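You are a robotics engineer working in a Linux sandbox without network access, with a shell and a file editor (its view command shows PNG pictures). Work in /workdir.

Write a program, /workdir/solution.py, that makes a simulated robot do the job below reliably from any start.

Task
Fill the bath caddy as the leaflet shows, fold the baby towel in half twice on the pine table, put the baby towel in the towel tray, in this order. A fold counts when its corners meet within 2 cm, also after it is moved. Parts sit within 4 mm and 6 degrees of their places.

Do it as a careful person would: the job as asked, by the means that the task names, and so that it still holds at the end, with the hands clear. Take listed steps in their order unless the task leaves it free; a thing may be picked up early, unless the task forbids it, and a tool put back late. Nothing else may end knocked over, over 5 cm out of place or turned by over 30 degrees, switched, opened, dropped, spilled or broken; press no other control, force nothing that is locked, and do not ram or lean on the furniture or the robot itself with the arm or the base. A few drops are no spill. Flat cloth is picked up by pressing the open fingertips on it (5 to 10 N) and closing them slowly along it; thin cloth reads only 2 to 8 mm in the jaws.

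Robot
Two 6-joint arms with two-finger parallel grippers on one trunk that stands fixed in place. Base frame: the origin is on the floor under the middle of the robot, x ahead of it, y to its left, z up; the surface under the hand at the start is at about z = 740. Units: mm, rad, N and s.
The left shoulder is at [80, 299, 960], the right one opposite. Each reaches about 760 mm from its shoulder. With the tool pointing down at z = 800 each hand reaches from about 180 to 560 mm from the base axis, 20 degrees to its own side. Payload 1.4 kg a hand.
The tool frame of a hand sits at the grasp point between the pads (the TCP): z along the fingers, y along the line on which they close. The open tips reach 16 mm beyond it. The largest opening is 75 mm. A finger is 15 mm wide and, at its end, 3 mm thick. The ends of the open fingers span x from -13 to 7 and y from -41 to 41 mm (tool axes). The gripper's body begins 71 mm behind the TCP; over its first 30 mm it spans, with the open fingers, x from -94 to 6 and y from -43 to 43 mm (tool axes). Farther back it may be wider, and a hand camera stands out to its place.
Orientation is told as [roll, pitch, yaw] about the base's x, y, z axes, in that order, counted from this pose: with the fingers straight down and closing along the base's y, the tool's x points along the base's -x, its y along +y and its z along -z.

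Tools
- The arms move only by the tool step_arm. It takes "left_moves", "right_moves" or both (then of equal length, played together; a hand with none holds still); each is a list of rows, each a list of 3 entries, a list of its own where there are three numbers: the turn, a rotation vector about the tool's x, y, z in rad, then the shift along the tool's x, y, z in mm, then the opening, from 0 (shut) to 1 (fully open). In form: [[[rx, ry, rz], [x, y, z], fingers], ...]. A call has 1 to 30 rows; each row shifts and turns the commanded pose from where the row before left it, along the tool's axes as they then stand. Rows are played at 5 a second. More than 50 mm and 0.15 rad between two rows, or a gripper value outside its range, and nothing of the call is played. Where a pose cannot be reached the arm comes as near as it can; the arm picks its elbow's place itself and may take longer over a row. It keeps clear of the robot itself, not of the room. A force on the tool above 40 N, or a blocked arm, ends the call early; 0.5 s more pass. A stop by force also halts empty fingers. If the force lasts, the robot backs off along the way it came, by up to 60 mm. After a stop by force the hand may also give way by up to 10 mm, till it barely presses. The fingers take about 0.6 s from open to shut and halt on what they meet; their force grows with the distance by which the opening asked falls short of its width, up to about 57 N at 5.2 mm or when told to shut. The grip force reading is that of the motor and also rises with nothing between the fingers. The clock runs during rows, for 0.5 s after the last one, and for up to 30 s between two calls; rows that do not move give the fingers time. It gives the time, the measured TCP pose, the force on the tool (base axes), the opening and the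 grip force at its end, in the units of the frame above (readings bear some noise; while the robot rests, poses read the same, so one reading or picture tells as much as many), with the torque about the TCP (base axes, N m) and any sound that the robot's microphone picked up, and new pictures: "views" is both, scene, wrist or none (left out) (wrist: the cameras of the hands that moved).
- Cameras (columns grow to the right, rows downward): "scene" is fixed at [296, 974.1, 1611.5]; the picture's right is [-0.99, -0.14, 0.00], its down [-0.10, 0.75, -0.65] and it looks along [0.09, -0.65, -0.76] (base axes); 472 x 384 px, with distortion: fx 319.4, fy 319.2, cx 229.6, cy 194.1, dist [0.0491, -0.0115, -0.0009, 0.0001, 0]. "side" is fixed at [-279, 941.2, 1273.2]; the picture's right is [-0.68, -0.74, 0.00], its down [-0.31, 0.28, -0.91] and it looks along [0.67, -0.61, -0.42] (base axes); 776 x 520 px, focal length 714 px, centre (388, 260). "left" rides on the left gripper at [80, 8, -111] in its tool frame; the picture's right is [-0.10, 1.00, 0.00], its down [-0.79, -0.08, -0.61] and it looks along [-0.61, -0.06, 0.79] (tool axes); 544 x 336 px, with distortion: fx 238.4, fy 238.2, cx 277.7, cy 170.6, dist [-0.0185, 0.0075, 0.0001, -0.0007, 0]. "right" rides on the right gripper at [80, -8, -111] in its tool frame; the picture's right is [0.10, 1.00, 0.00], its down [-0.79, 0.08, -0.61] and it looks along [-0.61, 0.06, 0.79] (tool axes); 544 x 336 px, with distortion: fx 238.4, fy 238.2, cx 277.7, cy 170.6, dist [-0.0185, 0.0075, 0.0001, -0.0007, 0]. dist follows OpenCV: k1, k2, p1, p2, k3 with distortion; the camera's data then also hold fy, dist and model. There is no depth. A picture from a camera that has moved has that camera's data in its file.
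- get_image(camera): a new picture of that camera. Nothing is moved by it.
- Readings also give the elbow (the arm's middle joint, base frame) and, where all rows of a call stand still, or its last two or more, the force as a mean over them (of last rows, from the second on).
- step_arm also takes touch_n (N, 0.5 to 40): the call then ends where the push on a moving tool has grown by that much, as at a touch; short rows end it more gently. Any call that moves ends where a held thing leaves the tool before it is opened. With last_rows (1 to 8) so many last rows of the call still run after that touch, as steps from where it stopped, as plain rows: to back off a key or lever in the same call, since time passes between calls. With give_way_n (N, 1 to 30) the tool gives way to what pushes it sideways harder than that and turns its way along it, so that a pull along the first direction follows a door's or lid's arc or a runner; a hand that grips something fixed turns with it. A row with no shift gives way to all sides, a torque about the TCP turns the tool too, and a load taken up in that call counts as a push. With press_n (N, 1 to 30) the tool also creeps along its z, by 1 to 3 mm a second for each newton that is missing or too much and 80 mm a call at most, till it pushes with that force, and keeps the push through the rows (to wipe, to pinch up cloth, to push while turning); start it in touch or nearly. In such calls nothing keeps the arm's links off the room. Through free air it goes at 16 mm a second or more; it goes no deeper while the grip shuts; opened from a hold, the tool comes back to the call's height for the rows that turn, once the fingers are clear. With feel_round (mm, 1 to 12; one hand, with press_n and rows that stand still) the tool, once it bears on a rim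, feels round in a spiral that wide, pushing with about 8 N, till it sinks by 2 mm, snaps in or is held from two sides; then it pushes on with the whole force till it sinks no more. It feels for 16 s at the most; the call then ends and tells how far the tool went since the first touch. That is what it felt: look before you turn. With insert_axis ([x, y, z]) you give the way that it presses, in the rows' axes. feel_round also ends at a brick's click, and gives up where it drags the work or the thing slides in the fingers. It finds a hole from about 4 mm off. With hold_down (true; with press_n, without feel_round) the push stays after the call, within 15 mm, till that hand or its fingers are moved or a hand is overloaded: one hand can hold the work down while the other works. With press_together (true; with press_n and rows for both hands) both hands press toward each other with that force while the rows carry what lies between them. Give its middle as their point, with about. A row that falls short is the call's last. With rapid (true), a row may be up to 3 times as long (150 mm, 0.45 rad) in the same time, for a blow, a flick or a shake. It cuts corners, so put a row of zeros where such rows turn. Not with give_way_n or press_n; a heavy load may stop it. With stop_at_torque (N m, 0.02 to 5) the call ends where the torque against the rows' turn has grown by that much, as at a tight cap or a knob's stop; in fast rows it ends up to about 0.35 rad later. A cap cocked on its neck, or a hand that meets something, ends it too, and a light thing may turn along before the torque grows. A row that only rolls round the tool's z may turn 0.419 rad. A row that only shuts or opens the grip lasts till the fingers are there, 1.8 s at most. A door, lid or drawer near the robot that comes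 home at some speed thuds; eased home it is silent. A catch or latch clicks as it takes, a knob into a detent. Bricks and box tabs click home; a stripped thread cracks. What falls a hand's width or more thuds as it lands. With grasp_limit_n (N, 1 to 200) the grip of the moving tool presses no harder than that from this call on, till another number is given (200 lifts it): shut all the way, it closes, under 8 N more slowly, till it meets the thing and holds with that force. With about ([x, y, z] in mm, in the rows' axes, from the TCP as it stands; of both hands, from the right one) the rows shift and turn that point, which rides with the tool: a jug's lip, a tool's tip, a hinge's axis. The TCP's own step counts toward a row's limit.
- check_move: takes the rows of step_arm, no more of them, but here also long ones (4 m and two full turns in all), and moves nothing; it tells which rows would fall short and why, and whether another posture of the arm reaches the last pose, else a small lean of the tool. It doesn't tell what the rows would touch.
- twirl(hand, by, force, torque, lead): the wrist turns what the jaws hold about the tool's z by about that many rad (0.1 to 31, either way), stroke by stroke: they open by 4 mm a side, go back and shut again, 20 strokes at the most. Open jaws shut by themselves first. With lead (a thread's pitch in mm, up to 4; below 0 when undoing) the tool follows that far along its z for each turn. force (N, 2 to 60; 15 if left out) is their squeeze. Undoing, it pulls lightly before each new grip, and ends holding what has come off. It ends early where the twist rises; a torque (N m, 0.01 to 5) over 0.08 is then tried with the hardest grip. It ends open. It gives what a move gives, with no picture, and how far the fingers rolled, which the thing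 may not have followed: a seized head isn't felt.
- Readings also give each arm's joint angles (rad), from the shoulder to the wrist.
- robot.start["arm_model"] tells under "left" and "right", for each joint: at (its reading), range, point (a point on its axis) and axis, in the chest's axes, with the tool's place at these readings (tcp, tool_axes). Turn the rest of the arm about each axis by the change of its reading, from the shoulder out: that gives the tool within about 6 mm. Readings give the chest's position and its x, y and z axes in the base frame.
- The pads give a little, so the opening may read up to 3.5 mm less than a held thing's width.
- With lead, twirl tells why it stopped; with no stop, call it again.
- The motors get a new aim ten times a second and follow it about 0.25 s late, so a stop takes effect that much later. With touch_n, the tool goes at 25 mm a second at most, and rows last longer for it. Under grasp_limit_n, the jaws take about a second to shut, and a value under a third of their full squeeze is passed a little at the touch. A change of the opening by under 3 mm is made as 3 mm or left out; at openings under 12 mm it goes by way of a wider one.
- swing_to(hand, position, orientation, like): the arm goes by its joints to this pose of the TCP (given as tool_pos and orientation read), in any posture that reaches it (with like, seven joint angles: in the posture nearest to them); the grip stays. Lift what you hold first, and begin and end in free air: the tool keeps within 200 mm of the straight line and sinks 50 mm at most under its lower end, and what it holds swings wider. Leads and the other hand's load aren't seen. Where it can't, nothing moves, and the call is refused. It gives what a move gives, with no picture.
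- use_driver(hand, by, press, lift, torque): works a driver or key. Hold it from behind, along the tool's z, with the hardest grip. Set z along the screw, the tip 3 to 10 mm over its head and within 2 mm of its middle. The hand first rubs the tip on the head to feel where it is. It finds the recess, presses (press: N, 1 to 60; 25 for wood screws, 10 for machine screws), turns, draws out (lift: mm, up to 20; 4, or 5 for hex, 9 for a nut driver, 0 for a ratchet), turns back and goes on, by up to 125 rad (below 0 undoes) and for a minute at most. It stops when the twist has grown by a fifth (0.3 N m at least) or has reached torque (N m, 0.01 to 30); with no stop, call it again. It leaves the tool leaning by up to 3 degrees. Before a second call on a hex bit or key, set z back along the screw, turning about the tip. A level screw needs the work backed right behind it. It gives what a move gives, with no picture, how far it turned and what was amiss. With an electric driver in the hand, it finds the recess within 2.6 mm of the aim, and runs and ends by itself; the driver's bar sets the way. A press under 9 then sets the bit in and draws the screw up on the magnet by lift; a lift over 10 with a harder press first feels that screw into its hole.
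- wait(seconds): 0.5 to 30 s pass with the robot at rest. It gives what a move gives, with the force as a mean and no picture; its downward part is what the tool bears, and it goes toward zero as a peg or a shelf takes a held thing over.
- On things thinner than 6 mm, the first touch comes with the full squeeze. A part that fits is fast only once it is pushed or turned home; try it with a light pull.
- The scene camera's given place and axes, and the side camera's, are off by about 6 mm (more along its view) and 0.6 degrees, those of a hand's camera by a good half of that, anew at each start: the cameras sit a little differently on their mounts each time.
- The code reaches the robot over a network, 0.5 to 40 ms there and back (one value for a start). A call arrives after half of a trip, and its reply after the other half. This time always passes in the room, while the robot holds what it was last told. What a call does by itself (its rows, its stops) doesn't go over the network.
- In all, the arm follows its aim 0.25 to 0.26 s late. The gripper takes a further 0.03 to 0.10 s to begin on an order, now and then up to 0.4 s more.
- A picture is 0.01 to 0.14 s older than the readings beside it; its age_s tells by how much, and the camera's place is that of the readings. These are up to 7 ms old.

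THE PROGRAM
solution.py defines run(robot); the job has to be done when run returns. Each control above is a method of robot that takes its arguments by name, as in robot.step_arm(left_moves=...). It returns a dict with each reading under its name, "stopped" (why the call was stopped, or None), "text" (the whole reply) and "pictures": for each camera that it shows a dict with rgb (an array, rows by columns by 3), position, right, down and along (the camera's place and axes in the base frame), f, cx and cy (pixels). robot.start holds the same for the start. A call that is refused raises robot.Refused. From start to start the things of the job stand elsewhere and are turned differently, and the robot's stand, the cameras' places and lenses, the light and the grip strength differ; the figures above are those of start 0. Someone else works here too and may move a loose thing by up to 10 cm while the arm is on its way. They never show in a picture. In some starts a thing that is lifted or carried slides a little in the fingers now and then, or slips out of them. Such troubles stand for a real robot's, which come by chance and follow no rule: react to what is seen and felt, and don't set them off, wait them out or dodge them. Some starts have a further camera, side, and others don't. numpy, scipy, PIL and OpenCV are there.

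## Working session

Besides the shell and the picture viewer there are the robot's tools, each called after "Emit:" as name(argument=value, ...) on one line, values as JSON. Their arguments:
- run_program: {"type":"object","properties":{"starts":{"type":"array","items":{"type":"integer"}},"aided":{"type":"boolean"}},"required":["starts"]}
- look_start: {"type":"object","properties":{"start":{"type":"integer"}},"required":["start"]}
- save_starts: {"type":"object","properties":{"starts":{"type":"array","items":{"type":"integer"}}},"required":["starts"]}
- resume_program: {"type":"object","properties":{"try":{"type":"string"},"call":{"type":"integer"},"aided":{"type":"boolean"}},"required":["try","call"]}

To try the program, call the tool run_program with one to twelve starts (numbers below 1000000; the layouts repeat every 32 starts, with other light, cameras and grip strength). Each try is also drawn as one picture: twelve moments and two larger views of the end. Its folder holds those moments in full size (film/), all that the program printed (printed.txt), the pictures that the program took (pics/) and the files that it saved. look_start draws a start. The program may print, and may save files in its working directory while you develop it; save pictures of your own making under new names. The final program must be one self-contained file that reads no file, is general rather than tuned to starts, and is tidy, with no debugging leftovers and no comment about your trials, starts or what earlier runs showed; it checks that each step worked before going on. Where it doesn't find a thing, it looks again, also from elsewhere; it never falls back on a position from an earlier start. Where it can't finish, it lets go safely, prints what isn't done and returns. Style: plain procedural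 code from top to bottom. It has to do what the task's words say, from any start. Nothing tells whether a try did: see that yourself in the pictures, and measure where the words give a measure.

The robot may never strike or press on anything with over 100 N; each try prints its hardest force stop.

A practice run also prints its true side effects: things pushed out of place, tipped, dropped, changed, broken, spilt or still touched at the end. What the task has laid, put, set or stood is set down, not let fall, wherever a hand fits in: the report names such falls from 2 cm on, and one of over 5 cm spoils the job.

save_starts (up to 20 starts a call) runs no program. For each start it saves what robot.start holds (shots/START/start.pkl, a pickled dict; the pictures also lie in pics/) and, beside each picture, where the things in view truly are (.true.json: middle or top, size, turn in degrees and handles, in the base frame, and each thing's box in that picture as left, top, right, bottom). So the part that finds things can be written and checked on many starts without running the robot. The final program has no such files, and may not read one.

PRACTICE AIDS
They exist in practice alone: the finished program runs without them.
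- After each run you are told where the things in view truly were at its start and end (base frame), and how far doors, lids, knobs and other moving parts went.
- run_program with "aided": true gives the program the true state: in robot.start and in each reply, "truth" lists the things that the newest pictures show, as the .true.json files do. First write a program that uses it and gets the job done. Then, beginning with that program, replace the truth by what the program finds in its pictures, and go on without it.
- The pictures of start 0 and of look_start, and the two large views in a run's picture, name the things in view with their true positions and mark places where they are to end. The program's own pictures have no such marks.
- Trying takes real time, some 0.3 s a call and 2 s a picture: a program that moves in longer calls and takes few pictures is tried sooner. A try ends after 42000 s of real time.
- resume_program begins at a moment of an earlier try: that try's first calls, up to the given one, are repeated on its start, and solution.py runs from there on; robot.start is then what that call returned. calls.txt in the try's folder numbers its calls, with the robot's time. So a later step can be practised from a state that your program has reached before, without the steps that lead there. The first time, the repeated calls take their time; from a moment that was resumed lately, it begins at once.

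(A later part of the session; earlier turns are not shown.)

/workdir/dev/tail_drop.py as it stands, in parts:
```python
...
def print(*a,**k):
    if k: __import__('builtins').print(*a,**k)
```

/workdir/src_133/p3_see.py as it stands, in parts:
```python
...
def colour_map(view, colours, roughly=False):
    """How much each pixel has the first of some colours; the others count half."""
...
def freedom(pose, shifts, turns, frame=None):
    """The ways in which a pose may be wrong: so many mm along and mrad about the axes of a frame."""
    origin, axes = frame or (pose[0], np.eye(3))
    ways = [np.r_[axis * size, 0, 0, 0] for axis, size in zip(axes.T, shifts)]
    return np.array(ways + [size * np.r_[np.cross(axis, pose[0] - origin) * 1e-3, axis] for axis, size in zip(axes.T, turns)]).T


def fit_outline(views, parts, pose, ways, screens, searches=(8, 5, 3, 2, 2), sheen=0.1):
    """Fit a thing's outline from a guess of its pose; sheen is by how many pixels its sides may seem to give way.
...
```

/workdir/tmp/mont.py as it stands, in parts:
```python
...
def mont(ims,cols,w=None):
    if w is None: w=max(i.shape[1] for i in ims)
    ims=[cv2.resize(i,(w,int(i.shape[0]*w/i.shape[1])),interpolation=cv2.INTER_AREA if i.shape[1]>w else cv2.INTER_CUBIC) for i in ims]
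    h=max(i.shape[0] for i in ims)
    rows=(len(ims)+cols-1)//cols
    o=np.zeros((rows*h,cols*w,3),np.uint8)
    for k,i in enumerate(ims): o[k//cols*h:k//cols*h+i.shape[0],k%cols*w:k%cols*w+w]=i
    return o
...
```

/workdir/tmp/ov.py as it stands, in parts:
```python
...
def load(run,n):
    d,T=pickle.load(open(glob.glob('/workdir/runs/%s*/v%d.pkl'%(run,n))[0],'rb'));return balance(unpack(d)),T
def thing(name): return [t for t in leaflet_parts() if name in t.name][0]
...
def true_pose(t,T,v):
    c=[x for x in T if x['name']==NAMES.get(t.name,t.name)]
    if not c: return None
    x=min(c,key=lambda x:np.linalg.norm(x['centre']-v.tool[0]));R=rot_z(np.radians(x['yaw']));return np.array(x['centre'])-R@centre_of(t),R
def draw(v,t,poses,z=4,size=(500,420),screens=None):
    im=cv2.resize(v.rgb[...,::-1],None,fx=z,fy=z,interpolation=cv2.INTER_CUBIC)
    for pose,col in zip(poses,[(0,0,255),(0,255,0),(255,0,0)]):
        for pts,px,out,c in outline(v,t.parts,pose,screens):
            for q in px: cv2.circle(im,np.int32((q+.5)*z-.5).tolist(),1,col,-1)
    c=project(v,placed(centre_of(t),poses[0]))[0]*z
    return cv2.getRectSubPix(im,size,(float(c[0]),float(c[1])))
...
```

```bash
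cd /workdir/runs/136_start339 && awk '/^PLAN 390/,/^RECOVER 544/' log.txt | sed -e 's/array//g; s/  */ /g' | cut -c1-130 | head -60;  awk '/^PLAN 613/,/^PLAN 669/' log.txt | sed -e 's/array//g; s/  */ /g' | cut -c1-190 | tail -14
```

```text
PLAN 390 bath foam bottle final c3 (1, 0) l0.9 [676.7 443.3 742. ]
 refit 394 bath foam bottle 0.50 s0.49 n122 e-2,1,5 t0/0
 refit 397 bath foam bottle 0.59 s0.22 n122 e-7,1,3 t0/0
 move 398 [ 1.5 -1.4 -0.4]
 refit 400 bath foam bottle 0.48 s0.21 n119 e-11,0,2 t0/0
 picked 404 True w 37.8 ['s0.21 n27'] [ 0. -1.1 -0. ]
 SLID 407 ['s0.49 n67', 's0.46 n72'] e-12,-2,6 t6/2 d [-9.3 -0. 3. ] [ 1.4 -129.6 -1.6] w 37.8
 caddy cs1.00 n61 (([-7. , -1.2, 3.3]), ([ 4.8, -10.1, 1.1]))
 hand 411 ['s0.40 n82', 's0.48 n68'] e-5,-0,2 t1/8 d [-0.7 0.2 0. ] [ 0.2 -1.1 0.1] w 37.8
 caddy cs0.99 n120 (([ 4.8, 2.2, -4.1]), ([-0.1, 3.1, 0.3]))
 hand 417 ['s0.56 n59', 's0.59 n55'] e-6,-1,4 t0/7 d [0.1 0. 0.4] [ 0.3 -2.1 0. ] w 37.8
 caddy cs0.99 n104 (([-0.9, -0.4, 2.4]), ([-1.8, -0.3, -1.3]))
 SINK 420 h 35.1 miss [-0.6 0.8 2.1] at [ 1.4 -0.5] end [ 1.5 -0.3]
 hand 423 ['s0.68 n56', 's0.71 n53'] e-6,-1,2 t1/9 d [-0.2 0.1 0.2] [ 2.8 0.3 -2.5] w 37.8
 caddy cs1.00 n104 (([ 1. , -0.2, -1.9]), ([ 2.8, -2. , 3.4]))
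 AIM [ 1.4 0.1 -1. ] 1
 move 427 [-1.6 2. -2.8]
 SINK 438 h 10.2 miss [-0.3 0.4 -1.4] at [-0.7 0. ] end [-0.3 0.8]
 SINK 441 h 5.1 miss [0. 0. 0.] at [1. 0.4] end [1.1 0.6]
 hand 444 ['s0.21 n45', 's0.24 n35'] e-5,-1,3 t3/6 d [0. 0. 0.] [0. 0. 0.] w 37.8
 caddy cs0.82 n84 (([-5.2, -2.6, 4.9]), ([33.1, -8.7, 16.3]))
 AIM [-4.3 -1. 3.6] 2
 move 448 [1.7 2.2 1.9]
 SINK 455 h 32.8 miss [-0.2 0.7 -0.5] at [ 1.2 -0.6] end [ 3.3 -0. ]
 hand 458 ['s0.48 n71', 's0.63 n56'] e-4,-1,2 t2/3 d [-1.1 0.3 0.5] [-0.9 -7.8 0.7] w 37.8
 caddy cs1.00 n109 (([-0.2, -0.8, -5.4]), ([-35.6, 8.2, 27.9]))
 AIM [-2.7 -0.9 2. ] 3
 move 462 [-1.9 0.7 -2.2]
 move 466 [-3.3 -1.1 -1.8]
 move 470 [-2.4 0.5 -2.3]
 SINK 473 h 40.8 miss [-2.4 0.5 -2.3] at [7.6 0.9] end [10.3 1.5]
 hand 476 ['s0.51 n71', 's0.61 n56'] e-4,-1,2 t0/3 d [-1.1 0.2 0.5] [-1.2 -7.4 1.1] w 37.8
 caddy cs1.00 n108 (([-0.3, 0.4, 0.3]), ([-0.9, 1.4, 2.6]))
 AIM [-1.8 -0.8 1. ] 4
 SLID 480 ['s0.41 n60', 's0.51 n45'] e-5,-2,7 t0/5 d [-3.2 0.3 -1.6] [ 0.5 -22. 2.2] w 37.8
REGAIN 481 left None [ -8.9 48.4 -83.1 40.4 17.4 17.2]
 hand 484 ['s0.37 n106', 's0.34 n105'] e-20,-4,14 t1/7 d [2. 0.1 0.9] [ 0.8 -2.5 -1. ] w 37.8
 hand 487 ['s0.31 n110', 's0.34 n106'] e-19,-3,13 t2/7 d [1.8 0.1 0.7] [-1.5 -2.9 1.1] w 37.8
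 move 490 [ 0.7 -0.8 -2.2]
 SINK 493 h 11.5 miss [ 0.7 -0.8 -2.2] at [4.1 1.2] end [6.6 1.8]
 hand 496 ['s0.47 n66', 's0.55 n54'] e-17,-3,13 t1/5 d [0.5 0.4 0.5] [-2.1 -1.2 2.6] w 37.8
 AIM [ 2.8 -0.3 -2.6] 1
 SINK 500 h 9.7 miss [-0. 1.3 0. ] at [4.4 0.2] end [7.2 0.5]
 hand 503 ['s0.46 n58', 's0.57 n46'] e-16,-2,13 t0/5 d [-0.6 0.3 0.3] [-2.2 -4.2 2.3] w 37.8
 AIM [ 3.1 -0.2 -2.7] 2
 SINK 508 h 10.2 miss [ 0.8 1. -0.7] at [ 2.1 -0.5] end [5.9 0. ]
 hand 511 ['s0.47 n62', 's0.59 n48'] e-16,-2,13 t1/5 d [-0.3 0.4 0.4] [-3.3 -3.2 3.3] w 37.8
 AIM [ 3.9 -0.2 -3.1] 3
 move 515 [1.9 2. 0.5]
 move 519 [1.3 1.8 0.6]
 SINK 526 h 9.2 miss [-0.5 0.4 0.6] at [ 2.4 -0.1] end [3.9 0.2]
 hand 529 ['s0.53 n55', 's0.69 n42'] e-16,-2,13 t1/6 d [-0.2 0.1 -0. ] [-0.8 -1.7 0.8] w 37.8
 AIM [ 4.3 -0.1 -3.3] 4
 SINK 534 h 8.7 miss [1.4 0.1 0.6] at [2.5 0.2] end [6.5 1. ]
 hand 537 ['s0.56 n55', 's0.71 n42'] e-15,-4,12 t0/6 d [-0.2 0.1 0.1] [-1.4 -1.6 1.4] w 37.8
 AIM [ 4.9 -0. -3.4] 5
 SINK 541 h 8.7 miss [ 1.3 0.6 -1. ] at [1.7 0.4] end [4.1 0.6]
 SLID 544 ['s0.48 n53', 's0.62 n40'] e-15,-2,3 t1/6 d [4.9 0.1 9.1] [ -0.9 -37.2 0.8] w 37.8
RECOVER 544 bath foam bottle it did not go into its place [657.2 443. 812.4] [([676.0, 445.0, 804.0], 6, -100.0)]
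 refit 624 shampoo bottle 0.75 s0.20 n158 e-2,-1,7 t1/0
 picked 630 True w 33.9 ['s0.89 n100'] [-0.4 0.6 0.2]
REGAIN 631 left stopped in row 6 (left hand): the held thing left the tool; the commanded pose is now the measured one [ 1.9 -45.7 -23.9 13. 12.2 15.8]
REGAIN 632 right stopped in row 6 (left hand): the held thing left the tool; the commanded pose is now the measured one [-10.4 15.6 -23.5 -15.3 -15.4 -21.5]
 SLID 635 ['s0.63 n137', 's0.87 n117'] e-7,-2,10 t3/1 d [32.7 -0.4 16.4] [ 0.1 40.2 -13.4] w 23.0
 hand 639 ['s0.80 n115'] e-7,-2,10 t1/2 d [ 0.3 -0. -0.3] [-0.3 -1.2 -0. ] w 23.0
 move 642 [-0.8 0.9 1.8]
 SINK 646 h 3.1 miss [-0.8 0.9 1.8] at [4.3 0.2] end [4.3 0.2]
 letgo 646 z 5.9 [3.3, 0.1, 3.2]
REGAIN 648 left None [ 6.3 -49.5 44.7 -42.5 17. 20.2]
RECOVER 649 shampoo bottle stopped in row 6 (left hand): the held thing left the tool; the commanded pose is now the [624. 547.1 910.2] [([690.0, 542.0, 799.0], 0, 18.0)]
 refit 668 shampoo bottle 0.84 s0.79 n52 e-2,0,2 t0/0
survey 669 [('shamp', 'e-2,0,2 t0/0'), ('body ', 'e1,2,1 t0/0'), ('massa', 'e-2,1,0 t0/0'), ('hairb', 'e1,1,-0 y6 t0/0'), ('therm', 'e1,2,-0 t0/0')] [750. 500. 740.]
PLAN 669 shampoo bottle [355. 430. 740.] c19 (1, 0) l1.1 [687.4 542.8 742.2]
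```

```bash
cd /workdir/tmp && cat > f2.py <<'EOF'
from ov import *
ims=[]
for n in (394,400,404,411):
    v,T=load('136_start339',n);t=thing('foam');p=true_pose(t,T,v)
    f=fit_outline([v],t.parts,p,freedom(p,[5,5,3],[5,5,50]),None);print(n,f[0][0]-p[0],f[1:])
    ims.append(draw(v,t,[p],2,(300,330)))
    m=colour_map(v,'yellow');keep=v.rgb;v.rgb=np.uint8(np.dstack([m]*3)*255);ims.append(draw(v,t,[p],2,(300,330)))
cv2.imwrite('a.png',mont(ims[::2]+ims[1::2],4))
EOF
python f2.py; cat ../src/p3_see.py | sed -n 1,125p
```

```text
394 [-1.61  0.44  5.15] (np.float64(0.49634202099481567), 122)
400 [-6.2  -0.11  2.81] (np.float64(0.375128447058353), 188)
404 [-0.67 -1.79  0.76] (np.float64(0.1440843726841756), 81)
411 [-3.18 -0.05  1.  ] (np.float64(0.5747714024037123), 80)

# ------------------------------------------------------------ seeing things
# A thing is a list of convex parts, each with its corner points and its colours.

WOOD = np.float32([0.8, 0.675, 0.49])
HUES = {"yellow": (49, 9, 0.62), "orange": (21, 9, 0.66), "red": (0, 9, 0.52), "pink": (341, 11, 0.34),
        "lilac": (295, 50, 0.14), "blue": (216, 11, 0.42), "sky": (196, 14, 0.25), "teal": (165, 28, 0.24),
        "green": (108, 24, 0.42), "purple": (267, 22, 0.17), "beech": (32, 7, 0.47), "pine": (35, 9, 0.24)}


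def ramp(values, middle, width):
    return np.clip((values - middle) / width + 0.5, 0, 1)


def balance(view):
    """Give the view its picture with the light and the colour cast taken out, judged by the table's wood."""
    soft = cv2.GaussianBlur(view.rgb.astype(np.float32), (0, 0), 0.6) / 255
    hue, saturation, value = cv2.split(cv2.cvtColor(soft, cv2.COLOR_RGB2HSV))
    wood = (hue > 22) & (hue < 48) & (saturation > 0.25) & (saturation < 0.62) & (value > 0.25) & ~view.hidden
    if (wood & (value < 0.97)).sum() > 1500:
        wood &= value < 0.97
    wood &= value > 0.8 * np.percentile(value[wood], 60) if wood.sum() > 500 else False
    view.image = soft * (WOOD / np.median(soft[wood], 0) if wood.any() else 1)
    view.hsv, view.maps = cv2.split(cv2.cvtColor(view.image, cv2.COLOR_RGB2HSV)), {}
    return view


def colour_map(view, colours, roughly=False):
    """How much each pixel has the first of some colours; the others count half."""
    if (colours, roughly) not in view.maps:
        hue, saturation, value = view.hsv
        if " " in colours:
            first, other = colours.split(" ", 1)
            chart = np.maximum(colour_map(view, first, roughly), 0.5 * colour_map(view, other))
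        elif colours == "white":
            chart = ramp(-saturation, -0.28 if roughly else -0.2, 0.1) * ramp(value, 0.42, 0.15)
        else:
            middle, width, least = np.multiply(HUES[colours], (1, 1, 0.55)) + (0, 20, 0) if roughly else HUES[colours]
            chart = ramp(-np.abs(wrap(hue - middle, 360)), -width, 6) * ramp(saturation, least, 0.12) * ramp(value, 0.14, 0.08)
        view.maps[colours, roughly] = chart.astype(np.float32)
    return view.maps[colours, roughly]


def turned(*rings, sides=28):
    """The corner points of a turned shape with these (height, radius) rings."""
    angles = np.linspace(0, 2 * np.pi, sides, endpoint=False)
    return np.array([[r * np.cos(a), r * np.sin(a), z] for z, r in rings for a in angles]) * [1.003, 1.003, 1]


def oval(centre, radii):
    angles = np.linspace(-np.pi / 2, np.pi / 2, 11)
    return turned(*zip(np.sin(angles), np.cos(angles)), sides=20) * 1.005 * np.array(radii) + centre


def block(length, width, *rings):
    """The corner points of a box with these (height, corner radius, inset) rings."""
    return np.array([[np.sign(np.cos(a)) * (length / 2 - r) + (r - inset) * np.cos(a),
                      np.sign(np.sin(a)) * (width / 2 - r) + (r - inset) * np.sin(a), z]
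                     for z, r, inset in rings
                     for a in (np.arange(4)[:, None] * np.pi / 2 + np.linspace(0.01, np.pi / 2 - 0.01, 5)).ravel()])


def plate(length, width, height):
    return np.array([[x * length / 2, y * width / 2, z] for x in (-1, 1) for y in (-1, 1) for z in (0, height)])


def facing(view, parts, pose):
    """The parts, a plate as those of its faces that are not seen from behind or so slantwise that they shine."""
    points, colours = parts[0]
    if len(points) > 8:
        return parts
    eye = placed(view.p, invert(pose))
    faces = [points[list(face)] for face in ((1, 5, 7, 3), (0, 2, 6, 4), (0, 1, 3, 2), (4, 6, 7, 5), (0, 4, 5, 1), (2, 3, 7, 6))]
    return [(face, colours) for face in faces if unit(face.mean(0) - points.mean(0)) @ unit(eye - face.mean(0)) > 0.13]


def hulls(view, parts, pose):
    """For each part, the corner points that bound it in the picture, and their pixels."""
    found = []
    for points, _ in parts:
        local = (placed(points, pose) - view.p) @ view.R
        order = cv2.convexHull(np.float32(local[:, :2] / np.maximum(local[:, 2:], 1)), returnPoints=False)[:, 0]
        found.append((points[order], project(view, placed(points[order], pose))))
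    return found


def silhouette(view, parts, pose, grow=0):
    mask = np.zeros(view.hidden.shape, np.uint8)
    for _, pixels in hulls(view, parts, pose):
        cv2.fillPoly(mask, [np.int32(pixels * 4)], 1, shift=2)
    return cv2.dilate(mask, np.ones((2 * grow + 1, 2 * grow + 1))) > 0


def outline(view, parts, pose, screens):
    """For each part, points along the edges that it shows, their pixels, the way out of it and its colours."""
    parts = facing(view, parts, pose)
    rims = hulls(view, parts, pose)
    depths = [np.linalg.norm(placed(points.mean(0), pose) - view.p) for points, _ in parts]
    edges = []
    for k, (points, pixels) in enumerate(rims):
        points, pixels = np.vstack([points, points[:1]]), np.vstack([pixels, pixels[:1]])
        run = np.r_[0, np.cumsum(np.linalg.norm(np.diff(pixels, axis=0), axis=1) + 1e-6)]
        at = np.linspace(0, run[-1], int(np.clip(run[-1] / 2.5, 12, 160)), endpoint=False)
        points, before, after = (np.column_stack([np.interp(at + lead, run, axis, period=run[-1]) for axis in points.T])
                                 for lead in (0, -0.7, 0.7))
        pixels = project(view, placed(points, pose))
        along = project(view, placed(after, pose)) - project(view, placed(before, pose))
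        outward = along[:, ::-1] * [1, -1] / (np.linalg.norm(along, axis=1)[:, None] + 1e-9)
        keep = in_sight(view, pixels, 4) & ~screened(view.p, placed(points, pose), screens)
        for j, (_, other) in enumerate(rims):
            if j != k and (depths[j] < depths[k] or parts[j][1] == parts[k][1]):
                keep &= np.array([cv2.pointPolygonTest(np.float32(other), spot, True) < -0.8 for spot in pixels.tolist()])
        edges.append((points[keep], pixels[keep], outward[keep], parts[k][1]))
    return edges


def find_edges(view, colours, pixels, outward, search):
    """How far out from each pixel the picture shows the edge of a part, and how sure that is (0 to 1)."""
    offsets = np.arange(-search - 3, search + 3.01, 0.5)
    spots = pixels[:, None] + offsets[:, None] * outward[:, None]
    along = outward[:, None, ::-1] * [1, -1]
    profiles = sum(sample(view.image, spots + k * along) for k in (-1, 0, 1)) / 3
    change = np.linalg.norm(profiles[:, 7:-3] - profiles[:, 3:-7], axis=2)
    colour = np.array([sample(colour_map(view, colours), spots), 0.5 * sample(colour_map(view, colours, True), spots)])
    fitting = 0.15 + np.clip(np.maximum(colour[..., :-10], 0.8 * colour[..., 3:-7]) - colour[..., 10:], 0, 0.85).max(0)
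```

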